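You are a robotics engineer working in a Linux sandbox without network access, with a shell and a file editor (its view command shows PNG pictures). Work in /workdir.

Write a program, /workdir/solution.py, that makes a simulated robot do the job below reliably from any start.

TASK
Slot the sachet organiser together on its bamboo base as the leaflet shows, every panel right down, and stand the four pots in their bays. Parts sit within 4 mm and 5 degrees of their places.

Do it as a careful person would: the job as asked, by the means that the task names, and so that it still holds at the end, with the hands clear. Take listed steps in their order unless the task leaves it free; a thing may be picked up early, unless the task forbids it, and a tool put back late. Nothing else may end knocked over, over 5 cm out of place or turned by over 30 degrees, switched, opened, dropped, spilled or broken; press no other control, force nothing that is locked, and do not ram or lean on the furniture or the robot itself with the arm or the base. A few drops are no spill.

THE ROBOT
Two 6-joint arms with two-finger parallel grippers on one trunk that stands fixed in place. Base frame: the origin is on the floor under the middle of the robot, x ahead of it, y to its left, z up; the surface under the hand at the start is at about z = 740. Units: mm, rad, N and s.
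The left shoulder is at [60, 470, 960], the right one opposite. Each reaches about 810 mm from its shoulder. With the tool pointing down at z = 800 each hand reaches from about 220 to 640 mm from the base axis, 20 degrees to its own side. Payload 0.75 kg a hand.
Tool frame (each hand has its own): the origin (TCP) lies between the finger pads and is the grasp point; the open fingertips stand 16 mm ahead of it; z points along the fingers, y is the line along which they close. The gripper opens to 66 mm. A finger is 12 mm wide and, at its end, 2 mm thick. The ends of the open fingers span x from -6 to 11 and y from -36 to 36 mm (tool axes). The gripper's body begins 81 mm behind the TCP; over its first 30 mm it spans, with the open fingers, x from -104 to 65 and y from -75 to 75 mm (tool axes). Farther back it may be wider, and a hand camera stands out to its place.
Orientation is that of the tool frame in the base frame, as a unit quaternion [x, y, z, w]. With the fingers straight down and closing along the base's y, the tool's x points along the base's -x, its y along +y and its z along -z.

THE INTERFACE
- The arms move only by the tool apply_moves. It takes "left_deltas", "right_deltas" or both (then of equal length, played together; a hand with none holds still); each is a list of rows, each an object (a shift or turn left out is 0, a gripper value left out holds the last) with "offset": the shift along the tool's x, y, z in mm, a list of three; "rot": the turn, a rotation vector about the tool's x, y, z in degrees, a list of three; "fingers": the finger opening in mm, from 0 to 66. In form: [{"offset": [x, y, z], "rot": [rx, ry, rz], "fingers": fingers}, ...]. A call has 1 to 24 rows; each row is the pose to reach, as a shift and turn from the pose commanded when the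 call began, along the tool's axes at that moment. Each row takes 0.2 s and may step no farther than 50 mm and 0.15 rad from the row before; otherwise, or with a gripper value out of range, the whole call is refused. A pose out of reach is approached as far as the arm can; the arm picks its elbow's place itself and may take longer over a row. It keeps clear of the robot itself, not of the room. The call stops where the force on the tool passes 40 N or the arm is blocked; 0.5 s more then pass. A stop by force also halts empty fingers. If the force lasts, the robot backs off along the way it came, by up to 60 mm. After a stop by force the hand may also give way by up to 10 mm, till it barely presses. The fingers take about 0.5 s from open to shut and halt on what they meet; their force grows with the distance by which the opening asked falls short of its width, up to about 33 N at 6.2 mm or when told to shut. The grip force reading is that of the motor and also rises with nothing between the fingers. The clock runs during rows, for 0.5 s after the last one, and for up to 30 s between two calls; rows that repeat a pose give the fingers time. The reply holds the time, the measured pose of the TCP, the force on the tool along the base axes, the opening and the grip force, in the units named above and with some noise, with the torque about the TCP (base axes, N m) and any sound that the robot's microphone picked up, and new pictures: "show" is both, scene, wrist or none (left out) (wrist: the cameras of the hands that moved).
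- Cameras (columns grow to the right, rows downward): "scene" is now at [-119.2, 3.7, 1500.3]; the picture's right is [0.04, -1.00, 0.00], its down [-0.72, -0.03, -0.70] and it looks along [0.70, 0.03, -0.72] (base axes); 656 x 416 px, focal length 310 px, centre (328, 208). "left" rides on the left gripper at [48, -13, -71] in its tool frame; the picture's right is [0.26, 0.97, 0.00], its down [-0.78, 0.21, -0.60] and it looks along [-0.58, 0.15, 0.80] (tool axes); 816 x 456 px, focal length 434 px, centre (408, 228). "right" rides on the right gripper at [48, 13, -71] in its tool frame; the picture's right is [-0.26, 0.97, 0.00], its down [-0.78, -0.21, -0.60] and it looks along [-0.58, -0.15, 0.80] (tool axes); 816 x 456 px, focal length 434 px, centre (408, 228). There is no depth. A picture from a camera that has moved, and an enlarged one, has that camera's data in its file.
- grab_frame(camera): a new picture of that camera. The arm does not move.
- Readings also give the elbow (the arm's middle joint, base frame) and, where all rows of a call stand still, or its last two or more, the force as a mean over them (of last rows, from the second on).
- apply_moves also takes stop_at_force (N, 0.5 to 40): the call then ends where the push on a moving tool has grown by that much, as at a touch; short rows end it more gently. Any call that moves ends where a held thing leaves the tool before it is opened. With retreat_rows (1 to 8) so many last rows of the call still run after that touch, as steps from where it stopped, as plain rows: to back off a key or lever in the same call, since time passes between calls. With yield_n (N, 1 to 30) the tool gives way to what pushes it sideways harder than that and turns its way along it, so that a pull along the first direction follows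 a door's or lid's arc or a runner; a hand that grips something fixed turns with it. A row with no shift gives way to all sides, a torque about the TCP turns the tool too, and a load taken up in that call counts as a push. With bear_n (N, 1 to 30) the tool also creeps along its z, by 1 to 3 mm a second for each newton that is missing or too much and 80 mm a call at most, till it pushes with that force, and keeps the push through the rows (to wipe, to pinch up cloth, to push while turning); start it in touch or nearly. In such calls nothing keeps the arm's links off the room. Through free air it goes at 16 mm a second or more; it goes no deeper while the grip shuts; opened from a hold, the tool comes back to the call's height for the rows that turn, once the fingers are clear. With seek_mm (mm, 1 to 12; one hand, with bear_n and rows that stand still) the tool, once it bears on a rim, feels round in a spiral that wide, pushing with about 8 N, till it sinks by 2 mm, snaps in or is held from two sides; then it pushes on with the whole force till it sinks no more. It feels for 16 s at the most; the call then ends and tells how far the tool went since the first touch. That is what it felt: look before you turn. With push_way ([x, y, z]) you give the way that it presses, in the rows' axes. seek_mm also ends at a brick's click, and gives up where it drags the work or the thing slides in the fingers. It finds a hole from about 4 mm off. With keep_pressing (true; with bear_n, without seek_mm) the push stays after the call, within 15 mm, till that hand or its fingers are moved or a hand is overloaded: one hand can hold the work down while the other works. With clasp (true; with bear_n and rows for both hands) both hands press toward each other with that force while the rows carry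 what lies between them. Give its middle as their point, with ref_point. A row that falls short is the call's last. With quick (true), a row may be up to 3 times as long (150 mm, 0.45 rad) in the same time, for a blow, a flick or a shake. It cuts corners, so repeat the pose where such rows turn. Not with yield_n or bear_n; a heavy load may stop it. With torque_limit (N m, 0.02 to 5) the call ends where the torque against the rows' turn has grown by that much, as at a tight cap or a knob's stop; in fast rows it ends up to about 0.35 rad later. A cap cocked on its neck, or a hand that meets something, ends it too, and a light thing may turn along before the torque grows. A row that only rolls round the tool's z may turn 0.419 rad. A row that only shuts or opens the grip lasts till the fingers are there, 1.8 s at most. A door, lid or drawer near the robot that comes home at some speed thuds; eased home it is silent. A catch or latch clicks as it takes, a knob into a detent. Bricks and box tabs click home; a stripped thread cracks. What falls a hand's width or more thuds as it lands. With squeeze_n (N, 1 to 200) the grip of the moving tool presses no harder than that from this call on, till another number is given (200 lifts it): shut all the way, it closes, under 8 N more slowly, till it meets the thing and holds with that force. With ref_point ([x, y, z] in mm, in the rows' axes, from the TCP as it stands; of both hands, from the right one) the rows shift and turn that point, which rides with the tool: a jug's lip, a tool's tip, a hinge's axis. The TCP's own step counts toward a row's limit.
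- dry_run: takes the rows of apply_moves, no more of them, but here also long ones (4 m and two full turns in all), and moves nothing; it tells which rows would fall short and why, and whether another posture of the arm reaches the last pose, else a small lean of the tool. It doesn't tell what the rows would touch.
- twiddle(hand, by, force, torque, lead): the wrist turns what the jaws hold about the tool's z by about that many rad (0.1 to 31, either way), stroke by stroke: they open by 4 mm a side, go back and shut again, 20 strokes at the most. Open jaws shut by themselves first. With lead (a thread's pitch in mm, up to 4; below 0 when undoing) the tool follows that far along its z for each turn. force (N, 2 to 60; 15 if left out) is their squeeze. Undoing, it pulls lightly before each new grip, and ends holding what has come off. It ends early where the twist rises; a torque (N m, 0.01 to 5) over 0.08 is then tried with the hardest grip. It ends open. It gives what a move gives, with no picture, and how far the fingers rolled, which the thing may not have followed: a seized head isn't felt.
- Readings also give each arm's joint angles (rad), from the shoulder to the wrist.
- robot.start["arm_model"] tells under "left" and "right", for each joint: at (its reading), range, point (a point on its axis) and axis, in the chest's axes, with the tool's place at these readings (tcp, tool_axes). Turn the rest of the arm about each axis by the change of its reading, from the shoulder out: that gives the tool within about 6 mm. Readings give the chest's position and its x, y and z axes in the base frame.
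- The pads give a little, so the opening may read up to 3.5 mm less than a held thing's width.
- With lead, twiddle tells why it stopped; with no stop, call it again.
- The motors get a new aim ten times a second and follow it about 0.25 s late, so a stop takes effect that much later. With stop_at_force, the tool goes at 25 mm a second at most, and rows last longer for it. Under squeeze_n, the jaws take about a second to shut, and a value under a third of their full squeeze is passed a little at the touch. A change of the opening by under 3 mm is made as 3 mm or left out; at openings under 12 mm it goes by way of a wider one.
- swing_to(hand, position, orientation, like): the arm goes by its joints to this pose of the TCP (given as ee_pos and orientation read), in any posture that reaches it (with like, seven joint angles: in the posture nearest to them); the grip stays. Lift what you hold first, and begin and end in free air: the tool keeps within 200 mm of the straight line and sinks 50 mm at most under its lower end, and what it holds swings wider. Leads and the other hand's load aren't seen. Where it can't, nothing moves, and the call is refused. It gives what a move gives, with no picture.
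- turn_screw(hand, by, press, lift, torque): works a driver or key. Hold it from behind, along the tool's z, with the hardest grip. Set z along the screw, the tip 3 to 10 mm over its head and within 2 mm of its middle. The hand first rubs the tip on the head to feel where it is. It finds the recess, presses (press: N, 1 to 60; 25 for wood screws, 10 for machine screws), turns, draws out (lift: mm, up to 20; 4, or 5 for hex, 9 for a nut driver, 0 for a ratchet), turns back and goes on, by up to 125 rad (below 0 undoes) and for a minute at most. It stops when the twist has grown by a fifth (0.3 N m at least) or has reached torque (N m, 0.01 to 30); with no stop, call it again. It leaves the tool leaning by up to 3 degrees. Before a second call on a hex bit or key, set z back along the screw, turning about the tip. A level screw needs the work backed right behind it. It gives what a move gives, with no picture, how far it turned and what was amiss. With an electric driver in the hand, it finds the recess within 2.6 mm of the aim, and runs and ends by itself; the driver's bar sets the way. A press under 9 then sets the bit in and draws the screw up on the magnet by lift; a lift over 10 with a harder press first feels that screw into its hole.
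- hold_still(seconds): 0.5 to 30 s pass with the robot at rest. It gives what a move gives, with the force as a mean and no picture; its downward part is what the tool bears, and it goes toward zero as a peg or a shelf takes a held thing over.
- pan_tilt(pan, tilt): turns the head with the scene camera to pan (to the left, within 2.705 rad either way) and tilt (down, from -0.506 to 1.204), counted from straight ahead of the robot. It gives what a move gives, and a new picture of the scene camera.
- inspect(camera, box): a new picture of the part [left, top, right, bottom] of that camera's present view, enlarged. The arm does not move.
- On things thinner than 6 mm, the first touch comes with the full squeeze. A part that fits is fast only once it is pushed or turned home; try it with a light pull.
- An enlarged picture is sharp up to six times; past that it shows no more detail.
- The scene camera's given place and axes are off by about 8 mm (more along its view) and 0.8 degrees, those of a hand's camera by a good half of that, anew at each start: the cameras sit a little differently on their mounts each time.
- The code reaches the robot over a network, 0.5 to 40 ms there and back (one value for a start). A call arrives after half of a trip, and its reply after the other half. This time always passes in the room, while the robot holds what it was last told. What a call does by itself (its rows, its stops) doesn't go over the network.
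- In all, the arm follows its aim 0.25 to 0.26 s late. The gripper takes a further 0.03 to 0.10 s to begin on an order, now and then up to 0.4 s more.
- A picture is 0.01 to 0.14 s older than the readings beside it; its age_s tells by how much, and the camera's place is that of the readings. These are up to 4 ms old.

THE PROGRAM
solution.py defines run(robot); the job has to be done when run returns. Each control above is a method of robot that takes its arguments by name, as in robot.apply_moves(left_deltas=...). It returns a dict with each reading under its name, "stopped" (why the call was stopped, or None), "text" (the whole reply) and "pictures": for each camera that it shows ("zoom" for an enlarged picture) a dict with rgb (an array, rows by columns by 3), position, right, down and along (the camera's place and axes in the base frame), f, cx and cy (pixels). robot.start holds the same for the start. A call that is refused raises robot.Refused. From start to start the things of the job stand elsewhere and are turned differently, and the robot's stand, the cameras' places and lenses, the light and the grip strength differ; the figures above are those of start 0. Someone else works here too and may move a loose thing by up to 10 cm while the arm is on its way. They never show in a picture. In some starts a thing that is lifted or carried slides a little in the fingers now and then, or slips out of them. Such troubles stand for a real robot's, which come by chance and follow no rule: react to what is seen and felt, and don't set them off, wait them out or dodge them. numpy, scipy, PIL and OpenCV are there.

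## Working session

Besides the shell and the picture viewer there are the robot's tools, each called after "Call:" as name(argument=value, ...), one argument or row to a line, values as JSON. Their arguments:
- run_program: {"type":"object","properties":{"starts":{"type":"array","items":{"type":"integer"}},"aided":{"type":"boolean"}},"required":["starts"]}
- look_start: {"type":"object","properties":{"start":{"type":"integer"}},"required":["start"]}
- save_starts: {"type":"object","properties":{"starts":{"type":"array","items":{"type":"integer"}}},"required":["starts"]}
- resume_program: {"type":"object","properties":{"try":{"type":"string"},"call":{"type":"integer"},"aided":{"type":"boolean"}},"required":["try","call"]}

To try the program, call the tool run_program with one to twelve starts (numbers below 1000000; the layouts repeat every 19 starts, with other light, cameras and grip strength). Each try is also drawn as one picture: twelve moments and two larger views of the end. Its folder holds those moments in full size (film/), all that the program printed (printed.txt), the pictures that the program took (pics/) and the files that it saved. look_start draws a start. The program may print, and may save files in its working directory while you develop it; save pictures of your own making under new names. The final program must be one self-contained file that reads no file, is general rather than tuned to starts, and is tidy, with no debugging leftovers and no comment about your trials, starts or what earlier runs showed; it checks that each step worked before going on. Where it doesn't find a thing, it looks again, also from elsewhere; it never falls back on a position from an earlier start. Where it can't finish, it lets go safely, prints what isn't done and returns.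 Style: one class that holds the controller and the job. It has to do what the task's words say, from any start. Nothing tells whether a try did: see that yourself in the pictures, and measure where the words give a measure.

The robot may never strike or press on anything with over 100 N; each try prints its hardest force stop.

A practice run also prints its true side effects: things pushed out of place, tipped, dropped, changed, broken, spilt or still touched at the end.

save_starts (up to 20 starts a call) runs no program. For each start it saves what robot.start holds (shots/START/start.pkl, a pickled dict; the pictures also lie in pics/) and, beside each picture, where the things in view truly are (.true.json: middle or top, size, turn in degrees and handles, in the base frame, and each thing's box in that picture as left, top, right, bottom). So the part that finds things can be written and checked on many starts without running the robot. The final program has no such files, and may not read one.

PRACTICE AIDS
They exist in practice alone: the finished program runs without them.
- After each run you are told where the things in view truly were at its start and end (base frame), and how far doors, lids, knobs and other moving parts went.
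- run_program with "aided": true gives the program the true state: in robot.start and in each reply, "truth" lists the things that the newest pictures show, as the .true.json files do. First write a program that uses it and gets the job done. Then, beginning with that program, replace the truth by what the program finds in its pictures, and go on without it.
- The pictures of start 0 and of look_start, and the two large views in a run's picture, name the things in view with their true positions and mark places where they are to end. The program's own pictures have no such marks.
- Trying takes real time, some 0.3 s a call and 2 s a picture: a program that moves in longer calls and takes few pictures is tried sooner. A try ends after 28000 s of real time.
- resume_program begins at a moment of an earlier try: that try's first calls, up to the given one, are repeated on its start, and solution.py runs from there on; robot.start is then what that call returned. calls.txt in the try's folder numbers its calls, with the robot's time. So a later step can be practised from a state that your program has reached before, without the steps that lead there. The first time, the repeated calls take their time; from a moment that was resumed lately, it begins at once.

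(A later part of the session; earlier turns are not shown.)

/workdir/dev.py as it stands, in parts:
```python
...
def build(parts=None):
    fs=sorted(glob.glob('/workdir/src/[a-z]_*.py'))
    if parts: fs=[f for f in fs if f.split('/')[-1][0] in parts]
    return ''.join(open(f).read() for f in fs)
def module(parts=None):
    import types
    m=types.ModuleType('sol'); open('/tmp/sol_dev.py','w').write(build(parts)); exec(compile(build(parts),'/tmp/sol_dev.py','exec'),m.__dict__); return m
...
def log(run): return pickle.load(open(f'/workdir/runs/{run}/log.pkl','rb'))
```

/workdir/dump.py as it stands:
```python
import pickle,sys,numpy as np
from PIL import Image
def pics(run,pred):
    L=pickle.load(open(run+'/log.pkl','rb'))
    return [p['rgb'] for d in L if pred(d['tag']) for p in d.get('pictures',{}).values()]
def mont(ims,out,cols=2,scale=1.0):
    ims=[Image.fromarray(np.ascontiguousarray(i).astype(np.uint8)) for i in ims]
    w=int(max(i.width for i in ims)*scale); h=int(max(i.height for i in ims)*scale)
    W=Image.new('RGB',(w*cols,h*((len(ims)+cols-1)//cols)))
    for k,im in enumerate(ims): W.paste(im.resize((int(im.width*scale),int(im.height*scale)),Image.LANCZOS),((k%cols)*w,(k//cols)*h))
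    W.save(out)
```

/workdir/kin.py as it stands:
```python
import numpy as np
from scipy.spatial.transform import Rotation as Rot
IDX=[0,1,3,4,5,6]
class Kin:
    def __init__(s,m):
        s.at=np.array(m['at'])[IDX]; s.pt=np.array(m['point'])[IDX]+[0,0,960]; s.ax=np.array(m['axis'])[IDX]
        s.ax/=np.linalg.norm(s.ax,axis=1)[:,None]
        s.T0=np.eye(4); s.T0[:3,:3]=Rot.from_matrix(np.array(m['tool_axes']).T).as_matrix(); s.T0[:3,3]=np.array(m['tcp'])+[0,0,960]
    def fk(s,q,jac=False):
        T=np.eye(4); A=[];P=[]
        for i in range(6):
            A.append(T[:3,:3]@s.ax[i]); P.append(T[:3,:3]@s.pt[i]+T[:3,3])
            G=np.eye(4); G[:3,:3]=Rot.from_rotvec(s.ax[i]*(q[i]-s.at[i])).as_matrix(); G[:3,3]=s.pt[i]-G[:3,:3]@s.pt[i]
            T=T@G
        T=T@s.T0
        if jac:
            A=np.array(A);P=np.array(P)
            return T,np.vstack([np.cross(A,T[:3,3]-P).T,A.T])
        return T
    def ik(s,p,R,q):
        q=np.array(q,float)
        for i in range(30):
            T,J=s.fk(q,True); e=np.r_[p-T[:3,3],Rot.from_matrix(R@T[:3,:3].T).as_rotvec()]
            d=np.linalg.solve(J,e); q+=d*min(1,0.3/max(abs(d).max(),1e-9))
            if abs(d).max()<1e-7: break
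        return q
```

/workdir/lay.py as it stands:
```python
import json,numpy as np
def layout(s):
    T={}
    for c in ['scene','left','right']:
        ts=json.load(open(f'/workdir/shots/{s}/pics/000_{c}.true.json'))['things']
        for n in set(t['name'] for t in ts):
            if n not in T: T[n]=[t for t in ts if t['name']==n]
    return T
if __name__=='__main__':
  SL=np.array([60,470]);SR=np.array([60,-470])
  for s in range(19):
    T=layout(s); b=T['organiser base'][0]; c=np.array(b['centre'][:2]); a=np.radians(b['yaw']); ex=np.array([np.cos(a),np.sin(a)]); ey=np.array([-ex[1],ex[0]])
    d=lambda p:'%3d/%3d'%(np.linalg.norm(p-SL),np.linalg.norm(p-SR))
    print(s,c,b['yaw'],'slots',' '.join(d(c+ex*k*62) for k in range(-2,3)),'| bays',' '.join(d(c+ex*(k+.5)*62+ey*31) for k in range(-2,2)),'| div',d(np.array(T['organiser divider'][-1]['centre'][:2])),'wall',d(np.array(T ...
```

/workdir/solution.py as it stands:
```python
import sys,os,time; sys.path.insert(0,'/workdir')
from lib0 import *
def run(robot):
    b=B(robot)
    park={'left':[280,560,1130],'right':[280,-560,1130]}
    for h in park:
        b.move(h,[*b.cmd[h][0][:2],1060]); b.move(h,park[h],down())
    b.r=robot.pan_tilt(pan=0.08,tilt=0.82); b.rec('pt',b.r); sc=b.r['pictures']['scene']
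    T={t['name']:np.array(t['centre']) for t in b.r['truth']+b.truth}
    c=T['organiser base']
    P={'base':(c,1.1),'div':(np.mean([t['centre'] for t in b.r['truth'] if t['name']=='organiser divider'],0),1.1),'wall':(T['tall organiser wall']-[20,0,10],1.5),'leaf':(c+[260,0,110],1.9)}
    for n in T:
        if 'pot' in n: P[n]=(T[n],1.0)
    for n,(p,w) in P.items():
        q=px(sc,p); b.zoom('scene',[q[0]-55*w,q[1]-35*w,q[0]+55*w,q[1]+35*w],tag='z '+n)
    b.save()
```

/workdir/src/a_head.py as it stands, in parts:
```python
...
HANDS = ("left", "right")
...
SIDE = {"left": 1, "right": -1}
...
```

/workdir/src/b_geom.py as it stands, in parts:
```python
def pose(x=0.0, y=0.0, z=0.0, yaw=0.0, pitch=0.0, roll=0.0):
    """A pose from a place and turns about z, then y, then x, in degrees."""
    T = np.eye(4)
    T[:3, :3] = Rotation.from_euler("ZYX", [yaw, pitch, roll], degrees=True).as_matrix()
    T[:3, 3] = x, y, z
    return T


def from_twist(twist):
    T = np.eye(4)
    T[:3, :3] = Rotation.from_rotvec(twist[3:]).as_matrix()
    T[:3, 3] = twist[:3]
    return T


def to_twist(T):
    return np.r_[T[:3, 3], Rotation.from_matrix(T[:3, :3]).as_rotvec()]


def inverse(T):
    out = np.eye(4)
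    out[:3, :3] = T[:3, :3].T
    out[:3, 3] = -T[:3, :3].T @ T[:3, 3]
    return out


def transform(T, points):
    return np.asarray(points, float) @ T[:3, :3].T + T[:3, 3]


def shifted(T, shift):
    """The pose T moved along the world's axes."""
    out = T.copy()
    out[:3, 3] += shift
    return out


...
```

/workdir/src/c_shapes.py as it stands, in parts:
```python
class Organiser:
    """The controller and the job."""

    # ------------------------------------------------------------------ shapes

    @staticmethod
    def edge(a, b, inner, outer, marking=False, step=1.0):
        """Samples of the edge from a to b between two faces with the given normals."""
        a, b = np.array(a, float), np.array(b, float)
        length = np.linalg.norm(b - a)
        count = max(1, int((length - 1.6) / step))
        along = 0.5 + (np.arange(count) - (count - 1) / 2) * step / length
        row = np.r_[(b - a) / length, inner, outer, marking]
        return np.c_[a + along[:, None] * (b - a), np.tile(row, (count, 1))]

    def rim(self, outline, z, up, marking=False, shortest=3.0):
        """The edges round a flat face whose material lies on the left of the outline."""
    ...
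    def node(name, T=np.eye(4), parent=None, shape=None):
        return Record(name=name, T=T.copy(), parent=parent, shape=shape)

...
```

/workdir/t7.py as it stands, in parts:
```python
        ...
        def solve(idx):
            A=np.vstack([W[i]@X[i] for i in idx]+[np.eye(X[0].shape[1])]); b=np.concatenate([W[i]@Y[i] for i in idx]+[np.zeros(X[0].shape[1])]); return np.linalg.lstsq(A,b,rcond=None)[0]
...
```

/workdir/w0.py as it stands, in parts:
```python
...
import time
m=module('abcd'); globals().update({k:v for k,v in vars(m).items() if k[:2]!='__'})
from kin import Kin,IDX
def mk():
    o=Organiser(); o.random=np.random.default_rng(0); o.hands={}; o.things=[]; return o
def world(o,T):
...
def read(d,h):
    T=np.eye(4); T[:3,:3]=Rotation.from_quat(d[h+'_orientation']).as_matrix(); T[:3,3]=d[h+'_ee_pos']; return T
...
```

```bash
cd /workdir && cat > t10.py <<'E'
from w0 import *
np.set_printoptions(precision=1)
for s in range(4):
  L=log('009_start%d'%s)
  for h in HANDS:
    K=Kin(L[0]['arm_model'][h]); E=[];Tq=[];S=[];prev=None; lev=[]
    for d in L[3:]:
        if d['tag'] not in('slow','move'): continue
        q=np.array(d[h+'_joint angles'])[IDX]; qc=K.ik(*d['cmd'][h],q)
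        if prev is not None and abs(qc-prev).max()>1e-4:
            T,J=K.fk(q,True); J[:3]/=1000; F=np.r_[d.get(h+'_mean force',d[h+'_contact_force']),d[h+'_ft_torque']]
            E.append((qc-q)*1000); Tq.append(J.T@F); S.append(np.sign(qc-prev)*(abs(qc-prev)>.03)); lev.append(J[2]*1000)
        prev=qc
    E,Tq,S,lev=map(np.array,(E,Tq,S,lev)); out=[]
    for j in range(6):
        a=np.linalg.lstsq(np.c_[Tq[:,j],np.ones(len(E)),lev[:,j]/500],E[:,j],rcond=None)[0]; ok=S[:,j]!=0
        X=np.c_[S[ok,j],np.ones(ok.sum()),lev[ok,j]/500]; b=np.linalg.lstsq(X,E[ok,j],rcond=None)[0]
        out.append('j%d c%.0f|b%.1f m%.1f l%.1f r%.1f'%(j,a[0],*b,np.std(E[ok,j]-X@b)))
    print(s,h[0],len(E),'  '.join(out))
E
python3 t10.py
```

```text
0 l 83 j0 c-4|b4.4 m-1.1 l0.0 r2.4  j1 c0|b9.6 m6.4 l24.5 r8.0  j2 c-4|b8.4 m-21.6 l-15.1 r6.8  j3 c-4|b2.7 m0.8 l22.3 r2.9  j4 c1|b2.6 m1.8 l24.1 r4.5  j5 c-74|b7.3 m-0.1 l-19138.9 r3.3
0 r 82 j0 c-0|b2.4 m-0.5 l0.0 r6.9  j1 c-5|b9.1 m25.1 l36.9 r11.7  j2 c-5|b7.4 m-40.2 l-26.2 r19.4  j3 c1|b2.9 m10.5 l-34.0 r12.3  j4 c0|b2.8 m11.0 l22.5 r13.6  j5 c-54|b2.8 m-0.1 l-234789.0 r15.3
1 l 84 j0 c-1|b1.3 m7.8 l0.0 r8.2  j1 c4|b8.6 m-61.9 l-51.2 r23.8  j2 c-3|b12.9 m-23.2 l52.7 r54.7  j3 c2|b3.9 m-3.9 l-5.6 r13.2  j4 c-1|b6.7 m39.5 l-4.9 r40.7  j5 c-36|b1.7 m21.7 l6159.2 r26.1
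1 r 80 j0 c1|b-6.1 m8.3 l0.0 r53.3  j1 c7|b19.4 m228.3 l204.8 r76.2  j2 c-10|b14.9 m-273.1 l-336.6 r85.3  j3 c-3|b5.5 m13.8 l-134.7 r36.2  j4 c9|b3.9 m3.0 l-129.3 r42.5  j5 c-79|b1.5 m-28.1 l395224.4 r52.5
2 l 84 j0 c-8|b-4.2 m23.0 l0.0 r31.6  j1 c3|b10.4 m-98.2 l-116.5 r42.9  j2 c-14|b31.3 m80.1 l231.6 r68.5  j3 c-4|b3.4 m0.7 l-37.4 r17.9  j4 c8|b16.2 m31.6 l-128.6 r41.8  j5 c36|b-4.5 m47.7 l-105280.6 r51.4
2 r 79 j0 c-1|b3.7 m0.0 l0.0 r2.7  j1 c1|b10.9 m9.7 l25.1 r7.6  j2 c-6|b11.6 m-11.7 l5.3 r10.9  j3 c1|b2.8 m-0.2 l25.3 r3.7  j4 c2|b3.4 m3.3 l11.7 r6.1  j5 c-79|b5.3 m-0.4 l551.5 r4.6
3 l 88 j0 c-10|b1.4 m5.3 l0.0 r17.4  j1 c0|b15.9 m-50.0 l-33.1 r31.4  j2 c-6|b11.0 m8.8 l29.8 r35.4  j3 c5|b3.6 m0.8 l31.6 r13.1  j4 c3|b3.1 m-0.4 l7.0 r12.8  j5 c-52|b0.5 m25.2 l276474.7 r50.9
3 r 77 j0 c-2|b4.5 m-0.2 l0.0 r2.2  j1 c-8|b6.8 m-3.3 l9.6 r6.8  j2 c-6|b7.8 m-3.8 l15.0 r5.5  j3 c6|b3.1 m-0.7 l20.2 r4.5  j4 c1|b2.7 m2.5 l10.0 r3.7  j5 c-86|b6.7 m2.4 l-16516.4 r3.8
```

```bash
cd /workdir && cat > src/e_arm.py <<'E'

    # ------------------------------------------------------------------ kinematics

    def new_hand(self, name):
        start = self.robot.start
        model = start["arm_model"][name]
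        moving = [k for k, (low, high) in enumerate(model["range"]) if high > low]
        chest, home = pose(*start["chest position"]), pose(*model["tcp"])
        home[:3, :3] = Rotation.from_matrix(np.array(model["tool_axes"]).T).as_matrix()
        axes = np.array(model["axis"])[moving]
        tool = self.node("tool")
        hand = Record(name=name, moving=moving, at=np.array(model["at"])[moving], home=chest @ home,
                      limits=np.array(model["range"])[moving], points=transform(chest, model["point"])[moving],
                      axes=axes / np.linalg.norm(axes, axis=1)[:, None], tool=tool,
                      camera=self.node("camera", parent=tool), held=None, correction=np.eye(4),
                      command=None, sag=np.zeros(6), lag=np.zeros(6))
        hand.wrist = transform(inverse(hand.home), hand.points[4])
        self.set_errors(hand, ARM_ERROR_MEAN)
        return hand

    @staticmethod
    def set_errors(hand, errors):
        """Takes an arm's calibration: its joints' zeros, its tool's offset and its mount's offset."""
        shoulder = pose(*hand.points[1])
        hand.zero, hand.tip = errors[:6], from_twist(errors[6:12])
        hand.mount = shoulder @ from_twist(errors[12:]) @ inverse(shoulder)

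    @staticmethod
    def forward(hand, q):
        """The nominal tool pose at joint angles q, with the joints' places and axes."""
        T, points, axes = np.eye(4), [], []
        for axis, point, angle in zip(hand.axes, hand.points, q - hand.at):
            points.append(transform(T, point))
            axes.append(T[:3, :3] @ axis)
            T = T @ hinge(axis, angle, point)
        return T @ hand.home, np.array(points), np.array(axes)

    def jacobian(self, hand, q):
        T, points, axes = self.forward(hand, q)
        return np.vstack([np.cross(axes, T[:3, 3] - points).T, axes.T])

    def tool_at(self, hand, q):
        """Where the tool truly is when the joints read q."""
        return hand.correction @ hand.mount @ self.forward(hand, q + hand.zero)[0] @ hand.tip

    def joints_for(self, hand, T, reach=REACH):
        """The joint readings that truly put the tool at T, or None if it is out of reach."""
        T = inverse(hand.correction @ hand.mount) @ T @ inverse(hand.tip)
        a, (_, shoulder, elbow, _, home_wrist, _) = hand.axes, hand.points
        wrist = transform(T, hand.wrist) - shoulder
        upper, lower = elbow - shoulder, home_wrist - elbow
        if not MIN_REACH < np.linalg.norm(wrist) < reach:
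            return None
        bend = (wrist @ wrist - upper @ upper - lower @ lower) / (2 * np.linalg.norm(upper) * np.linalg.norm(lower))
        turn = np.zeros(6)
        turn[0] = angle_about(a[0], home_wrist - shoulder, wrist)
        home_bend = angle_about(a[2], upper, lower)
        turn[2] = np.sign(home_bend) * np.arccos(bend) - home_bend
        waist, forearm = hinge(a[0], turn[0])[:3, :3], hinge(a[2], turn[2])[:3, :3]
        turn[1] = angle_about(a[1], upper + forearm @ lower, waist.T @ wrist)
        rest = (waist @ hinge(a[1], turn[1])[:3, :3] @ forearm).T @ T[:3, :3] @ hand.home[:3, :3].T
        home_bend = angle_about(a[4], a[3], a[5])
        turn[4] = np.sign(home_bend) * np.arccos(np.clip(a[3] @ rest @ a[5], -1, 1)) - home_bend
        pitch = hinge(a[4], turn[4])[:3, :3]
        turn[3] = angle_about(a[3], pitch @ a[5], rest @ a[5])
        turn[5] = angle_about(a[5], a[4], (hinge(a[3], turn[3])[:3, :3] @ pitch).T @ rest @ a[4])
        q = (hand.at + turn - hand.zero + np.pi) % (2 * np.pi) - np.pi
        inside = ((q > hand.limits[:, 0] + 0.06) & (q < hand.limits[:, 1] - 0.06)).all()
        return q if inside and q[4] > 0.2 else None

    def take_reading(self, reply):
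        self.reading = reply
        for name, hand in self.hands.items():
            q = np.array(reply[name + " _joint angles".strip()])[hand.moving]
            miss = np.array(reply[name + "_ee_pos"]) - self.forward(hand, q)[0][:3, 3]
            slope = self.jacobian(hand, q)[:3]
            hand.q = q + slope.T @ np.linalg.solve(slope @ slope.T + 100 ** 2 * np.eye(3), miss)
            hand.gap = reply[name + "_finger_gap"]
            hand.tool.T = self.tool_at(hand, hand.q)
            hand.links = self.forward(hand, hand.q)[1][[1, 2, 4]]

    # ------------------------------------------------------------------ moving an arm

    def take_command(self, hand):
        """Makes the arm's commanded pose known again, by commanding the pose that it holds."""
        T = self.forward(hand, hand.q + hand.sag)[0]
        self.take_reading(self.robot.swing_to(hand=hand.name, position=T[:3, 3].tolist(),
                                              orientation=Rotation.from_matrix(T[:3, :3]).as_quat().tolist()))
        hand.command, hand.aim, hand.lag = T, hand.q.copy(), np.zeros(6)

    def drive(self, hand, path, fingers=None, free=True):
        """Leads the joints through the path, one entry a row, with their sag and friction made up for.

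        After a move through free air, what the joints then lack is added to their sag.
        """
        commands, last = [], hand.q if free else hand.aim
        for q in path:
            hand.lag = np.clip(hand.lag + (q - last) / REVERSAL, -1, 1)
            commands.append(self.forward(hand, q + hand.sag + FRICTION * hand.lag)[0])
            last = q
        hand.aim = last
        for first in range(0, len(commands), 24):
            rows = []
            for T in commands[first:first + 24]:
                twist = to_twist(inverse(hand.command) @ T)
                rows.append({"offset": twist[:3].tolist(), "rot": np.degrees(twist[3:]).tolist()})
                if fingers is not None:
                    rows[-1]["fingers"] = float(fingers)
            self.take_reading(self.robot.apply_moves(**{hand.name + "_deltas": rows}))
            hand.command = T
            if self.reading["stopped"]:
                self.take_command(hand)
                return False
        if free:
            hand.sag = np.clip(hand.sag + hand.aim - hand.q, -0.08, 0.08)
        return True
E
sed -i 's/name + " _joint angles".strip()/name + "_joint angles"/' src/e_arm.py
cat >> src/b_geom.py <<'E'
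def hinge(axis, angle, point=np.zeros(3)):
    """A turn about an axis through a point."""
    K = np.array([[0, -axis[2], axis[1]], [axis[2], 0, -axis[0]], [-axis[1], axis[0], 0]])
    T = np.eye(4)
    T[:3, :3] += np.sin(angle) * K + (1 - np.cos(angle)) * K @ K
    T[:3, 3] = point - T[:3, :3] @ point
    return T


def angle_about(axis, a, b):
    """The turn about the axis that takes direction a toward direction b."""
    return np.arctan2(np.linalg.det([axis, a, b]), a @ b - (a @ axis) * (b @ axis))


E
cat >> src/a_head.py <<'E'

# The arms: reach of the wrist from the shoulder, and the joints' friction as an angle of lag.
REACH, MIN_REACH = 596.0, 170.0
FRICTION = np.array([4.0, 7.0, 6.0, 3.0, 2.0, 6.0]) * 1e-3
REVERSAL = 2e-4
ARM_ERROR_MEAN = np.r_[np.zeros(6), 3.7, 0, -1, np.zeros(9)]
ARM_ERROR_SPREAD = np.r_[np.full(6, 0.03), 0.7, 0.7, 1.5, np.full(3, 0.005), 6, 4, 3, np.full(3, 0.005)]


E
python3 - <<'E'
s=open('/workdir/src/a_head.py').read()
s=s.replace("\n\n\n\n","\n\n\n"); open('/workdir/src/a_head.py','w').write(s)
s=open('/workdir/src/c_shapes.py').read()
s=s.replace('''    """The controller and the job."""
''','''    """The controller and the job."""

    def __init__(self, robot):
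        self.robot = robot
        self.random = np.random.default_rng(0)
        self.hands = {name: self.new_hand(name) for name in HANDS}
        self.take_reading(robot.start)
''')
open('/workdir/src/c_shapes.py','w').write(s)
s=open('/workdir/w0.py').read()
s=s.replace("o=Organiser();","o=Organiser.__new__(Organiser);").replace("module('abcd')","module()"); open('/workdir/w0.py','w').write(s)
E
cat > mk.py <<'E'
import sys
from dev import build
open('/workdir/solution.py','w').write(build()+(open(sys.argv[1]).read() if len(sys.argv)>1 else ''))
E
cat > t11.py <<'E'
from w0 import *
st=pickle.load(open('shots/0/start.pkl','rb'))
o=Organiser(Record(start=st))
for h in o.hands.values():
    print(h.q,h.at,h.wrist,h.axes)
    for k in range(4):
        q=h.q+o.random.normal(size=6)*.3; t=time.time(); q2=o.joints_for(h,o.tool_at(h,q)); print((q2-q)*1000 if q2 is not None else None,time.time()-t)
E
python3 t11.py
cat > x1.py <<'E'


import pickle
def run(robot):
    o=Organiser(robot); log=[]
    np.set_printoptions(precision=1,suppress=True,linewidth=200)
    def down(x,y,z,yaw=0,tilt=0): return pose(x,y,z,yaw,-tilt)@pose(pitch=180)
    def go(h,T,tag,n=None):
        q1=o.joints_for(h,T); q0=h.q
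        if n is None:
            d=to_twist(inverse(h.tool.T)@T); n=int(max(np.linalg.norm(d[:3])/22,np.linalg.norm(d[3:])/.07))+2
        s=(1-np.cos(np.linspace(0,np.pi,n+1)[1:]))/2; sag=h.sag.copy()
        o.drive(h,[q0+(q1-q0)*k for k in s]); r=o.reading
        log.append(dict(h=h.name,tag=tag,q0=q0,q1=q1,q=h.q,cmd=q1+sag+FRICTION*h.lag,F=np.r_[r[h.name+'_contact_force'],r[h.name+'_ft_torque']],J=o.jacobian(h,h.q),err=to_twist(h.tool.T@inverse(T))[3:],dp=h.tool.T[:3,3]-T[:3,3],t=r['time_s']))
    for h in o.hands.values():
        o.take_command(h); go(h,down(300,SIDE[h.name]*520,1080),'long')
    for h in o.hands.values():
        s=SIDE[h.name]
        for P in [(350,s*200,980,0,0),(380,s*-20,960,0,25),(520,s*400,980,-20,10),(280,s*550,980,0,0),(380,s*-80,960,s*-90,30)]:
            go(h,down(*P),'long')
            for k in range(4):
                T=shifted(down(*P),o.random.normal(size=3)*(0,2,2,10)[k])
                for i in range(4): go(h,T,'s%d'%i,2)
            q=h.q; o.take_reading(robot.hold_still(seconds=3)); print('creep',(h.q-q)*1000)
        go(h,down(300,s*520,1080),'long')
    pickle.dump(log,open('log.pkl','wb'))
E
python3 mk.py x1.py
```

```text
[ 0.72  0.21  1.57 -0.    1.38  0.72] [ 0.72  0.21  1.57 -0.    1.38  0.72] [  -0.11    0.06 -199.74] [[ 0.    0.   -1.  ]
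 [ 0.66  0.75  0.  ]
 [ 0.66  0.75  0.  ]
 [-0.73  0.65  0.21]
 [ 0.66  0.75  0.  ]
 [ 0.02 -0.01  1.  ]]
[-0.03 -0.02  0.03 -0.   -0.01 -0.03] 0.0007338523864746094
[ 0.02 -0.   -0.02  0.    0.03  0.01] 0.0004589557647705078
[ 0.01  0.02 -0.05 -0.    0.03  0.01] 0.00034046173095703125
[ 0.01 -0.02  0.07  0.01 -0.05 -0.01] 0.00034046173095703125
[ 0.91  0.29  1.4  -0.    1.47  0.9 ] [0.91 0.29 1.4  0.   1.47 0.9 ] [  -0.1    -0.05 -199.74] [[ 0.    0.    1.  ]
 [-0.79  0.62  0.  ]
 [-0.79  0.62  0.  ]
 [ 0.61  0.78 -0.12]
 [-0.79  0.62  0.  ]
 [-0.01 -0.02 -1.  ]]
[-0.   -0.01  0.03 -0.   -0.02  0.  ] 0.00033354759216308594
[ 0.01 -0.01  0.01 -0.    0.    0.02] 0.0003292560577392578
[ 0.06 -0.04  0.   -0.02  0.01  0.08] 0.00032329559326171875
[ 0.06 -0.05  0.06  0.04 -0.01  0.06] 0.0003139972686767578
```

Call:
run_program(
  starts=[0,1,2],
)

```text
start 0: the program crashed; ended at 236 s after 183 calls; force stops 0; side effects: none; picture: runs/011_start0/film.png
truly, at the start (base frame, mm): organiser base middle [453.0, 147.0, 749.0], turned -83.0 degrees; organiser divider middle [483.0, 497.0, 800.0], turned -86.0 degrees; organiser divider middle [485.0, 459.0, 800.0], turned -86.0 degrees; organiser divider middle [487.0, 421.0, 800.0], turned -86.0 degrees; organiser divider middle [490.0, 383.0, 800.0], turned -86.0 degrees; organiser divider middle [492.0, 345.0, 800.0], turned -86.0 degrees; notched organiser wall middle [435.0, -105.0, 767.0], turned 0.0 degrees; low organiser wall middle [435.0, -185.0, 778.0], turned 0.0 degrees; tall organiser wall middle [435.0, -145.0, 790.0], turned 0.0 degrees; yellow sugar pot middle [476.0, -358.0, 799.0], turned 63.0 degrees; green tea pot middle [301.0, 203.0, 799.0], turned -95.0 degrees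; blue coffee pot middle [368.0, -274.0, 799.0], turned 91.0 degrees; red straw pot middle [298.0, -32.0, 799.0], turned -17.0 degrees; wall holder middle [435.0, -145.0, 748.0], turned -90.0 degrees; divider holder middle [487.0, 421.0, 749.0], turned -86.0 degrees; leaflet middle [727.0, 16.0, 873.0], turned -93.0 degrees
truly, at the end (base frame, mm): organiser base middle [453.0, 147.0, 749.0], turned -83.0 degrees; organiser divider middle [483.0, 497.0, 800.0], turned -86.0 degrees; organiser divider middle [485.0, 459.0, 800.0], turned -86.0 degrees; organiser divider middle [487.0, 421.0, 800.0], turned -86.0 degrees; organiser divider middle [490.0, 383.0, 800.0], turned -86.0 degrees; organiser divider middle [492.0, 345.0, 800.0], turned -86.0 degrees; notched organiser wall middle [435.0, -105.0, 767.0], turned 0.0 degrees; low organiser wall middle [435.0, -185.0, 778.0], turned 0.0 degrees; tall organiser wall middle [435.0, -145.0, 790.0], turned 0.0 degrees; yellow sugar pot middle [476.0, -358.0, 799.0], turned 63.0 degrees; green tea pot middle [301.0, 203.0, 799.0], turned -95.0 degrees; blue coffee pot middle [368.0, -274.0, 799.0], turned 91.0 degrees; red straw pot middle [298.0, -32.0, 799.0], turned -17.0 degrees; wall holder middle [435.0, -145.0, 748.0], turned -90.0 degrees; leaflet middle [727.0, 16.0, 873.0], turned -93.0 degrees; divider holder middle [487.0, 421.0, 749.0], turned -86.0 degrees
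creep [-3.8  0.2 -1.7  5.1  1.1  4. ]
creep [-0.5 -0.5  0.5 -0.1 -4.8 -2. ]
creep [ 0.4 -1.   1.5  0.2 -0.9  0. ]
creep [ 1.6  0.9  0.5 -0.3 -0.3  2. ]
creep [-0.9 -2.   4.4  2.4 -5.  -0. ]
creep [-0.4  1.5  1.4  0.8  0.  -1. ]
creep [ 0.5  0.5 -0.5 -1.9  6.2 -0. ]
creep [-1.1 -0.8  2.2  0.4 -0.4  2. ]
creep [ 0.1 -1.  -1.1  0.  -0.2  0. ]
Traceback (most recent call last):
  File "solution.py", line 603, in run
    for i in range(4): go(h,T,'s%d'%i,2)
                       ~~^^^^^^^^^^^^^^^
  File "solution.py", line 593, in go
    o.drive(h,[q0+(q1-q0)*k for k in s]); r=o.reading
                   ~~^~~
TypeError: unsupported operand type(s) for -: 'NoneType' and 'float'

start 1: the program crashed; ended at 237 s after 183 calls; force stops 0; side effects: none; picture: runs/011_start1/film.png
truly, at the start (base frame, mm): organiser base middle [477.0, 36.0, 749.0], turned -89.0 degrees; organiser divider middle [552.0, 411.0, 800.0], turned -124.0 degrees; organiser divider middle [531.0, 379.0, 800.0], turned -124.0 degrees; organiser divider middle [510.0, 347.0, 800.0], turned -124.0 degrees; organiser divider middle [489.0, 316.0, 800.0], turned -124.0 degrees; organiser divider middle [467.0, 284.0, 800.0], turned -124.0 degrees; notched organiser wall middle [508.0, -197.0, 767.0], turned -19.0 degrees; low organiser wall middle [483.0, -273.0, 778.0], turned -19.0 degrees; tall organiser wall middle [495.0, -235.0, 790.0], turned -19.0 degrees; yellow sugar pot middle [572.0, -436.0, 799.0], turned 94.0 degrees; green tea pot middle [335.0, 173.0, 799.0], turned 0.0 degrees; blue coffee pot middle [468.0, -470.0, 799.0], turned 48.0 degrees; red straw pot middle [334.0, 8.0, 799.0], turned 128.0 degrees; wall holder middle [495.0, -235.0, 748.0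], turned -109.0 degrees; divider holder middle [510.0, 347.0, 749.0], turned -124.0 degrees
truly, at the end (base frame, mm): organiser base middle [477.0, 36.0, 749.0], turned -89.0 degrees; organiser divider middle [552.0, 411.0, 800.0], turned -124.0 degrees; organiser divider middle [531.0, 379.0, 800.0], turned -124.0 degrees; organiser divider middle [510.0, 347.0, 800.0], turned -124.0 degrees; organiser divider middle [489.0, 316.0, 800.0], turned -124.0 degrees; organiser divider middle [467.0, 284.0, 800.0], turned -124.0 degrees; notched organiser wall middle [508.0, -197.0, 767.0], turned -19.0 degrees; low organiser wall middle [483.0, -273.0, 778.0], turned -19.0 degrees; tall organiser wall middle [495.0, -235.0, 790.0], turned -19.0 degrees; yellow sugar pot middle [572.0, -436.0, 799.0], turned 94.0 degrees; green tea pot middle [335.0, 173.0, 799.0], turned 0.0 degrees; blue coffee pot middle [468.0, -470.0, 799.0], turned 48.0 degrees; red straw pot middle [334.0, 8.0, 799.0], turned 128.0 degrees; divider holder middle [510.0, 347.0, 749.0], turned -124.0 degrees; wall holder middle [495.0, -235.0, 748.0], turned -109.0 degrees; leaflet middle [792.0, -13.0, 873.0], turned -87.0 degrees
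creep [-0.4  1.1 -2.4 -0.2  0.2  0. ]
creep [ 0.4 -1.8  1.7  0.1 -0.5 -0. ]
creep [-0.3 -0.7  1.4 -0.1 -0.1  0. ]
creep [-1.1 -1.7  2.3  1.1 -0.7  0. ]
creep [ 0.5 -3.1  1.3  0.1 -1.4  0. ]
creep [-0.9 -1.9  1.8  0.6 -0.2 -2. ]
creep [-0.4 -0.6  1.9 -0.1 -0.3 -0. ]
creep [ 0.5 -0.5  2.7  0.2 -1.3 -0. ]
creep [ 0.1  0.7 -1.3  0.1 -0.1  0. ]
Traceback (most recent call last):
  File "solution.py", line 603, in run
    for i in range(4): go(h,T,'s%d'%i,2)
                       ~~^^^^^^^^^^^^^^^
  File "solution.py", line 593, in go
    o.drive(h,[q0+(q1-q0)*k for k in s]); r=o.reading
                   ~~^~~
TypeError: unsupported operand type(s) for -: 'NoneType' and 'float'

start 2: the program crashed; ended at 235 s after 183 calls; force stops 0; side effects: none; picture: runs/011_start2/film.png
truly, at the start (base frame, mm): organiser base middle [521.0, 94.0, 749.0], turned -78.0 degrees; organiser divider middle [409.0, 495.0, 800.0], turned -77.0 degrees; organiser divider middle [418.0, 458.0, 800.0], turned -77.0 degrees; organiser divider middle [427.0, 421.0, 800.0], turned -77.0 degrees; organiser divider middle [435.0, 384.0, 800.0], turned -77.0 degrees; organiser divider middle [444.0, 347.0, 800.0], turned -77.0 degrees; notched organiser wall middle [555.0, -124.0, 767.0], turned 2.0 degrees; low organiser wall middle [558.0, -204.0, 778.0], turned 2.0 degrees; tall organiser wall middle [557.0, -164.0, 790.0], turned 2.0 degrees; yellow sugar pot middle [545.0, -309.0, 799.0], turned 74.0 degrees; green tea pot middle [333.0, 192.0, 799.0], turned -99.0 degrees; blue coffee pot middle [410.0, -377.0, 799.0], turned -151.0 degrees; red straw pot middle [347.0, 98.0, 799.0], turned -63.0 degrees; divider holder middle [427.0, 421.0, 749.0], turned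 -77.0 degrees; wall holder middle [557.0, -164.0, 748.0], turned -88.0 degrees
truly, at the end (base frame, mm): organiser base middle [521.0, 94.0, 749.0], turned -78.0 degrees; organiser divider middle [409.0, 495.0, 800.0], turned -77.0 degrees; organiser divider middle [418.0, 458.0, 800.0], turned -77.0 degrees; organiser divider middle [427.0, 421.0, 800.0], turned -77.0 degrees; organiser divider middle [435.0, 384.0, 800.0], turned -77.0 degrees; organiser divider middle [444.0, 347.0, 800.0], turned -77.0 degrees; notched organiser wall middle [555.0, -124.0, 767.0], turned 2.0 degrees; low organiser wall middle [558.0, -204.0, 778.0], turned 2.0 degrees; tall organiser wall middle [557.0, -164.0, 790.0], turned 2.0 degrees; yellow sugar pot middle [545.0, -309.0, 799.0], turned 74.0 degrees; green tea pot middle [333.0, 192.0, 799.0], turned -99.0 degrees; blue coffee pot middle [410.0, -377.0, 799.0], turned -151.0 degrees; red straw pot middle [347.0, 98.0, 799.0], turned -63.0 degrees; wall holder middle [557.0, -164.0, 748.0], turned -88.0 degrees; divider holder middle [427.0, 421.0, 749.0], turned -77.0 degrees
creep [-0.3  1.   1.8 -0.1  0.4  0. ]
creep [-0.8 -0.4 -0.9 -0.4 -0.8 -0. ]
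creep [ 0.4 -0.5  1.6 -0.2 -0.1  0. ]
creep [ 1.2  1.9  1.6 -1.   1.9 -0. ]
creep [ 0.5 -3.2  1.5 -0.4  1.4  0. ]
creep [-1.7  1.6 -2.8  0.6 -0.2  0. ]
creep [-0.2  1.  -1.4 -0.  -1.9  2. ]
creep [ 0.1 -1.1  1.   0.   0.3 -0. ]
creep [ 0.1 -1.5  2.5  0.1 -1.5 -0. ]
Traceback (most recent call last):
  File "solution.py", line 603, in run
    for i in range(4): go(h,T,'s%d'%i,2)
                       ~~^^^^^^^^^^^^^^^
  File "solution.py", line 593, in go
    o.drive(h,[q0+(q1-q0)*k for k in s]); r=o.reading
                   ~~^~~
TypeError: unsupported operand type(s) for -: 'NoneType' and 'float'
```

```bash
cd /workdir && python3 - <<'E'
s=open('x1.py').read()
s=s.replace("(380,s*-80,960,s*-90,30)","(360,s*-60,940,s*-90,35)")
s=s.replace("q=h.q; o.take_reading(robot.hold_still(seconds=3)); print('creep',(h.q-q)*1000)","""tr=[h.q]
            for dt in (.5,.5,1,2,4,8,15): o.take_reading(robot.hold_still(seconds=dt)); tr.append(h.q)
            log.append(dict(h=h.name,tag='creep',tr=np.array(tr),cmd=log[-1]['cmd']))""")
open('x1.py','w').write(s)
E
python3 mk.py x1.py
```

```text
(no output)
```

Call:
run_program(
  starts=[0,1],
  aided=true,
)

```text
start 0: the program ran to its end; ended at 560 s after 250 calls; force stops 0; side effects: none; picture: runs/012_start0/film.png
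truly, at the start (base frame, mm): organiser base middle [453.0, 147.0, 749.0], turned -83.0 degrees; organiser divider middle [483.0, 497.0, 800.0], turned -86.0 degrees; organiser divider middle [485.0, 459.0, 800.0], turned -86.0 degrees; organiser divider middle [487.0, 421.0, 800.0], turned -86.0 degrees; organiser divider middle [490.0, 383.0, 800.0], turned -86.0 degrees; organiser divider middle [492.0, 345.0, 800.0], turned -86.0 degrees; notched organiser wall middle [435.0, -105.0, 767.0], turned 0.0 degrees; low organiser wall middle [435.0, -185.0, 778.0], turned 0.0 degrees; tall organiser wall middle [435.0, -145.0, 790.0], turned 0.0 degrees; yellow sugar pot middle [476.0, -358.0, 799.0], turned 63.0 degrees; green tea pot middle [301.0, 203.0, 799.0], turned -95.0 degrees; blue coffee pot middle [368.0, -274.0, 799.0], turned 91.0 degrees; red straw pot middle [298.0, -32.0, 799.0], turned -17.0 degrees; wall holder middle [435.0, -145.0, 748.0], turned -90.0 degrees; divider holder middle [487.0, 421.0, 749.0], turned -86.0 degrees; leaflet middle [727.0, 16.0, 873.0], turned -93.0 degrees
truly, at the end (base frame, mm): organiser base middle [453.0, 147.0, 749.0], turned -83.0 degrees; organiser divider middle [483.0, 497.0, 800.0], turned -86.0 degrees; organiser divider middle [485.0, 459.0, 800.0], turned -86.0 degrees; organiser divider middle [487.0, 421.0, 800.0], turned -86.0 degrees; organiser divider middle [490.0, 383.0, 800.0], turned -86.0 degrees; organiser divider middle [492.0, 345.0, 800.0], turned -86.0 degrees; notched organiser wall middle [435.0, -105.0, 767.0], turned 0.0 degrees; low organiser wall middle [435.0, -185.0, 778.0], turned 0.0 degrees; tall organiser wall middle [435.0, -145.0, 790.0], turned 0.0 degrees; yellow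 sugar pot middle [476.0, -358.0, 799.0], turned 63.0 degrees; green tea pot middle [301.0, 203.0, 799.0], turned -95.0 degrees; blue coffee pot middle [368.0, -274.0, 799.0], turned 91.0 degrees; red straw pot middle [298.0, -32.0, 799.0], turned -17.0 degrees; divider holder middle [487.0, 421.0, 749.0], turned -86.0 degrees

start 1: the program ran to its end; ended at 560 s after 250 calls; force stops 0; side effects: none; picture: runs/012_start1/film.png
truly, at the start (base frame, mm): organiser base middle [477.0, 36.0, 749.0], turned -89.0 degrees; organiser divider middle [552.0, 411.0, 800.0], turned -124.0 degrees; organiser divider middle [531.0, 379.0, 800.0], turned -124.0 degrees; organiser divider middle [510.0, 347.0, 800.0], turned -124.0 degrees; organiser divider middle [489.0, 316.0, 800.0], turned -124.0 degrees; organiser divider middle [467.0, 284.0, 800.0], turned -124.0 degrees; notched organiser wall middle [508.0, -197.0, 767.0], turned -19.0 degrees; low organiser wall middle [483.0, -273.0, 778.0], turned -19.0 degrees; tall organiser wall middle [495.0, -235.0, 790.0], turned -19.0 degrees; yellow sugar pot middle [572.0, -436.0, 799.0], turned 94.0 degrees; green tea pot middle [335.0, 173.0, 799.0], turned 0.0 degrees; blue coffee pot middle [468.0, -470.0, 799.0], turned 48.0 degrees; red straw pot middle [334.0, 8.0, 799.0], turned 128.0 degrees; wall holder middle [495.0, -235.0, 748.0], turned -109.0 degrees; divider holder middle [510.0, 347.0, 749.0], turned -124.0 degrees
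truly, at the end (base frame, mm): organiser base middle [477.0, 36.0, 749.0], turned -89.0 degrees; organiser divider middle [552.0, 411.0, 800.0], turned -124.0 degrees; organiser divider middle [531.0, 379.0, 800.0], turned -124.0 degrees; organiser divider middle [510.0, 347.0, 800.0], turned -124.0 degrees; organiser divider middle [489.0, 316.0, 800.0], turned -124.0 degrees; organiser divider middle [467.0, 284.0, 800.0], turned -124.0 degrees; notched organiser wall middle [508.0, -197.0, 767.0], turned -19.0 degrees; low organiser wall middle [483.0, -273.0, 778.0], turned -19.0 degrees; tall organiser wall middle [495.0, -235.0, 790.0], turned -19.0 degrees; yellow sugar pot middle [572.0, -436.0, 799.0], turned 94.0 degrees; green tea pot middle [335.0, 173.0, 799.0], turned 0.0 degrees; blue coffee pot middle [468.0, -470.0, 799.0], turned 48.0 degrees; red straw pot middle [334.0, 8.0, 799.0], turned 128.0 degrees; divider holder middle [510.0, 347.0, 749.0], turned -124.0 degrees
```

```bash
cd /workdir && cat > t12.py <<'E'
from dev import *
np.set_printoptions(precision=1)
for r in ['012_start0','012_start1']:
    L=log(r)
    if r[-1]=='0':
      for d in L[2:40]:
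        if d['tag']=='creep': print('creep e:\n',(d['cmd']-d['tr'])*1000); continue
        print(d['tag'],d['t'],'want',(d['q1']-d['q0'])*1000,'err',(d['q1']-d['q'])*1000,'e',(d['cmd']-d['q'])*1000,'dp',d['dp'])
    for tag in('long','s0','s1','s2','s3'):
        print(r,tag,np.sqrt(np.mean([np.r_[d['dp'],d['err']*573]**2 for d in L if d['tag']==tag],0)))
E
python3 t12.py
```

```text
long 13.8 want [ 944.9  518.9 -250.4    3.9 -284.9  946.4] err [ 3.3 -9.1 -1.3 -2.5  1.7 -4.6] e [  5.2  -7.5 -17.9   3.9   0.4   2.5] dp [ 0.7  0.5 -4. ]
s0 14.7 want [ 3.3 -9.1 -1.3 -2.5  1.7 -4.6] err [ 1.2 -5.4 -0.6  2.4 -2.1  5.4] e [  6.4 -26.9 -18.5   0.3   2.3  -4.1] dp [ 0.3  1.  -2.3]
s1 15.6 want [ 1.2 -5.4 -0.6  2.4 -2.1  5.4] err [-0.   1.2  0.4 -1.2  3.4 -2.6] e [  6.4 -25.7 -18.    5.    1.7   5.3] dp [ 0.4 -0.7  0.6]
s2 16.5 want [-0.   1.2  0.4 -1.2  3.4 -2.6] err [-0.1  1.2 -1.3 -1.2 -2.4  4.4] e [  5.4 -10.4  -7.3  -2.2   3.3  -2.4] dp [-0.8  0.4  0.1]
s3 17.4 want [-0.1  1.2 -1.3 -1.2 -2.4  4.4] err [ 0.3  1.8  3.7  3.9 -2.7 -6.6] e [  4.7  -8.6 -15.6   1.7  -3.5   3. ] dp [0.9 0.4 1.8]
s0 18.4 want [ 1.9  4.1 -1.9  3.9  0.6 -5. ] err [-0.7  4.1 -1.3 -4.9  3.   4. ] e [  5.9  -4.5 -16.9   2.8   3.5  -5. ] dp [-0.7 -1.   1.3]
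s1 19.3 want [-0.7  4.1 -1.3 -4.9  3.   4. ] err [-1.3  1.4 -1.  -0.2  0.   2. ] e [ -3.4  -3.1 -18.   -3.3   3.6   9. ] dp [-0.6 -0.2  0.3]
s2 20.4 want [-1.3  1.4 -1.  -0.2  0.   2. ] err [-0.8 -4.4  2.5  0.1 -4.4 -1. ] e [ -4.1  -7.5 -15.5  -3.2  -0.8   8. ] dp [-0.3 -0.1 -1. ]
s3 21.3 want [-0.8 -4.4  2.5  0.1 -4.4 -1. ] err [-0.4 -4.4  2.4  2.3  2.5 -3. ] e [ -4.5 -25.9  -1.1   0.6  -2.3  -7. ] dp [ 1.1 -0.6 -1. ]
s0 22.2 want [ -9.9  -3.5   8.6   2.3  -4.4 -12.5] err [-4.6 -3.4  3.2  0.5 -0.7 -5.5] e [ -9.1 -29.2   2.2   5.5  -3.  -12.5] dp [-0.6 -1.8 -0.4]
s1 23.1 want [-4.6 -3.4  3.2  0.5 -0.7 -5.5] err [ 4.4  1.3 -3.4 -4.6  3.3  4.5] e [ -4.7 -28.   -1.2   0.9   0.3  -8. ] dp [ 0.4  0.8 -0.5]
s2 24.0 want [ 4.4  1.3 -3.4 -4.6  3.3  4.5] err [ 4.1  1.6 -3.9  5.3  0.7 -0.5] e [  7.4 -12.4 -17.    0.2   5.    3.5] dp [ 1.1  2.6 -0.5]
s3 24.9 want [ 4.1  1.6 -3.9  5.3  0.7 -0.5] err [-0.4  1.9 -1.9 -5.  -3.7  4.5] e [  7.  -10.5 -18.9   1.3   1.2  -4.1] dp [-1.7  0.1  0.2]
s0 25.8 want [ 40.9 -17.2  17.8  -4.9  -4.4  45.7] err [2.  0.4 1.8 0.6 1.5 4.7] e [  9.  -24.1  -5.2  -4.1  -1.2  12.7] dp [1.2 0.1 0.7]
s1 26.7 want [2.  0.4 1.8 0.6 1.5 4.7] err [ -5.6   0.6  -3.4   0.3   0.  -13.3] e [ 3.4 -9.5 -8.6  2.2  2.8 -0.6] dp [-2.1 -0.9 -0.7]
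s2 27.6 want [ -5.6   0.6  -3.4   0.3   0.  -13.3] err [-1.6  0.7  3.7 -2.7 -3.   4.7] e [ -6.1  -8.7 -16.9  -0.4  -0.2  -7.8] dp [-0.5 -1.   1.4]
s3 28.5 want [-1.6  0.7  3.7 -2.7 -3.   4.7] err [0.6 0.3 0.5 2.9 4.1 5.7] e [-5.5 -8.4 -4.4 -3.5 -0.1  9.9] dp [ 1.2 -0.1  0.3]
creep e:
 [[-5.5 -8.4 -4.4 -3.5 -0.1  9.9]
 [-4.7 -8.5 -4.6 -4.1 -0.1  9.9]
 [-4.4 -8.7 -5.  -3.9 -0.3  9.9]
 [-4.2 -9.  -5.2 -3.9 -0.3  9.9]
 [-3.9 -8.5 -6.  -2.7  0.3  9.9]
 [-2.8 -8.6 -7.3 -3.1  0.8  9.9]
 [-2.1 -8.9 -8.1 -2.8  0.3  9.9]
 [-0.5 -9.2 -9.8 -3.   2.   8.9]]
long 66.0 want [ 345.3  589.9 -824.9 -393.4   49.2  383. ] err [  5.5  -7.4  10.6  -5.7 -11.3  -1. ] e [  7.9 -15.8  -5.8  -9.2  -7.4   8.9] dp [ 1.7  1.7 -1.5]
s0 66.9 want [  5.5  -7.4  10.6  -5.7 -11.3  -1. ] err [-0.7 -7.4 -6.8  3.7  8.4 -0. ] e [  7.3 -37.3  -0.6  -5.6  -3.   -3.1] dp [ 0.3 -0.3 -6. ]
s1 67.8 want [-0.7 -7.4 -6.8  3.7  8.4 -0. ] err [-0.8  4.  -7.8 -3.4  3.1  2. ] e [ -1.6 -33.3 -20.4  -2.9   4.2  -1.1] dp [-1.4  0.2 -0.4]
s2 68.7 want [-0.8  4.  -7.8 -3.4  3.1  2. ] err [-0.9  4.1 -1.9  3.6 -2.  -7. ] e [ -2.5 -15.2 -22.3  -5.3   2.2   3.9] dp [-0.2  0.7  1.9]
s3 69.7 want [-0.9  4.1 -1.9  3.6 -2.  -7. ] err [-1.   3.7 -1.4 -2.4  8.8 -0. ] e [ -3.5 -11.5 -23.7  -1.7   7.   -8.1] dp [-0.4 -1.9  1.8]
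s0 70.6 want [ 2.2  5.6 -2.6 -3.   9.5  3.3] err [ 2.6  5.7 -3.4  3.   1.6 -3.7] e [  7.1  -5.8 -27.1  -4.7  12.6   0.2] dp [1.6 1.4 2.5]
s1 71.5 want [ 2.6  5.7 -3.4  3.   1.6 -3.7] err [-1.8  2.4 -2.4  1.4 -4.7 -1.7] e [  5.2  -3.4 -29.4   2.6   7.8 -13.5] dp [-1.2  0.8  0.6]
s2 72.4 want [-1.8  2.4 -2.4  1.4 -4.7 -1.7] err [-2.  -5.8 10.8 -5.6 -5.   9.3] e [ -4.8  -9.2 -18.6  -3.   -1.1  -4.2] dp [-1.4 -1.9 -0.3]
s3 73.3 want [-2.  -5.8 10.8 -5.6 -5.   9.3] err [-1.7 -6.5  5.5  4.2 -1.8  2.3] e [ -6.4 -29.7  -1.1  -4.8  -2.9  10.2] dp [ 0.2 -0.7 -1.6]
s0 74.2 want [ -8.  -16.5  22.4   4.8 -10.6  -0.9] err [  0.7 -10.8   2.3  -1.8  -4.7  -0.9] e [ -5.7 -40.5   1.2  -0.6  -7.6  -2.8] dp [-0.1  0.6 -5.8]
s1 75.1 want [  0.7 -10.8   2.3  -1.8  -4.7  -0.9] err [ 0.9 -0.1 -4.4 -2.3  0.3  0.1] e [  3.2 -40.6  -3.2  -8.9  -7.4  -2.7] dp [-0.3  0.8 -1.7]
s2 76.0 want [ 0.9 -0.1 -4.4 -2.3  0.3  0.1] err [ 0.   4.6 -3.   3.9  5.8  0.1] e [  3.2 -36.  -18.3  -5.    1.   -0.1] dp [ 0.8 -0.2  2.2]
s3 77.0 want [ 0.   4.6 -3.   3.9  5.8  0.1] err [-0.1  4.6 -2.7 -3.   6.1  0.1] e [  3.1 -17.3 -21.   -2.1   8.5   2.5] dp [-0.3 -0.9  1.8]
s0 77.8 want [ -13.8   86.7 -166.     4.5   76.   -44.3] err [ -1.5  20.4 -21.    4.3   4.2 -11.3] e [ -6.4   3.1 -42.    2.2  12.7 -13.8] dp [-1.3  2.2  5.5]
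s1 78.8 want [ -1.5  20.4 -21.    4.3   4.2 -11.3] err [-1.2 -5.3 11.1 -1.7 -9.1  2.7] e [ -7.6  -2.2 -30.9   0.5   3.6 -11.1] dp [-0.8 -0.5  0.1]
s2 79.7 want [-1.2 -5.3 11.1 -1.7 -9.1  2.7] err [ 1.7 -5.3  8.8 -1.7  0.8  2.7] e [ -6.  -21.5 -10.2  -7.2   0.4   3.7] dp [ 1.3 -1.  -0.3]
s3 80.6 want [ 1.7 -5.3  8.8 -1.7  0.8  2.7] err [ 1.7 -4.5 -7.7  0.2  2.  -4.3] e [  3.7 -26.  -17.8  -6.9   6.4  -0.6] dp [ 0.5  1.3 -5.1]
creep e:
 [[  3.7 -26.  -17.8  -6.9   6.4  -0.6]
 [  3.6 -25.5 -19.1  -6.9   7.   -0.6]
 [  3.4 -25.3 -19.1  -6.9   6.8  -0.6]
 [  3.4 -24.6 -20.2  -7.1   7.7  -0.6]
 [  3.2 -23.7 -21.3  -7.    8.2  -0.6]
 [  2.5 -22.3 -22.6  -6.7   8.1  -0.6]
 [  2.4 -20.8 -22.6  -6.7   8.4  -0.6]
 [  1.2 -17.6 -24.7  -5.1   8.2  -0.6]]
long 120.0 want [ -963.1  -524.4   770.4   429.5  -224.3 -1337. ] err [-3.9 -3.7 14.8  7.6 -1.9  9. ] e [ -8.2 -29.7  -3.    6.6   0.5  -3.6] dp [ 3.3 -0.9  3. ]
s0 121.0 want [-3.9 -3.7 14.8  7.6 -1.9  9. ] err [ 2.6  1.2 -1.8 -6.6  0.8 -0. ] e [ -5.6 -28.5  -4.8   0.    1.3   8.3] dp [-0.3 -0.1  0. ]
012_start0 long [1.6 1.2 4.6 3.5 6.8 3.7]
012_start0 s0 [0.9 0.9 3.5 3.2 2.6 2.3]
012_start0 s1 [1.  0.7 1.4 2.1 1.9 2.7]
012_start0 s2 [0.8 1.  1.6 1.9 2.4 2.5]
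012_start0 s3 [0.7 0.7 1.6 2.3 2.  2.4]
012_start1 long [1.3 1.6 4.5 3.8 7.4 2.8]
012_start1 s0 [1.1 1.  2.6 2.6 2.3 1.9]
012_start1 s1 [0.9 0.8 1.6 2.2 3.  2.5]
012_start1 s2 [1.  0.8 1.9 2.2 2.8 2.4]
012_start1 s3 [0.9 0.8 1.6 2.4 2.6 2.2]
```

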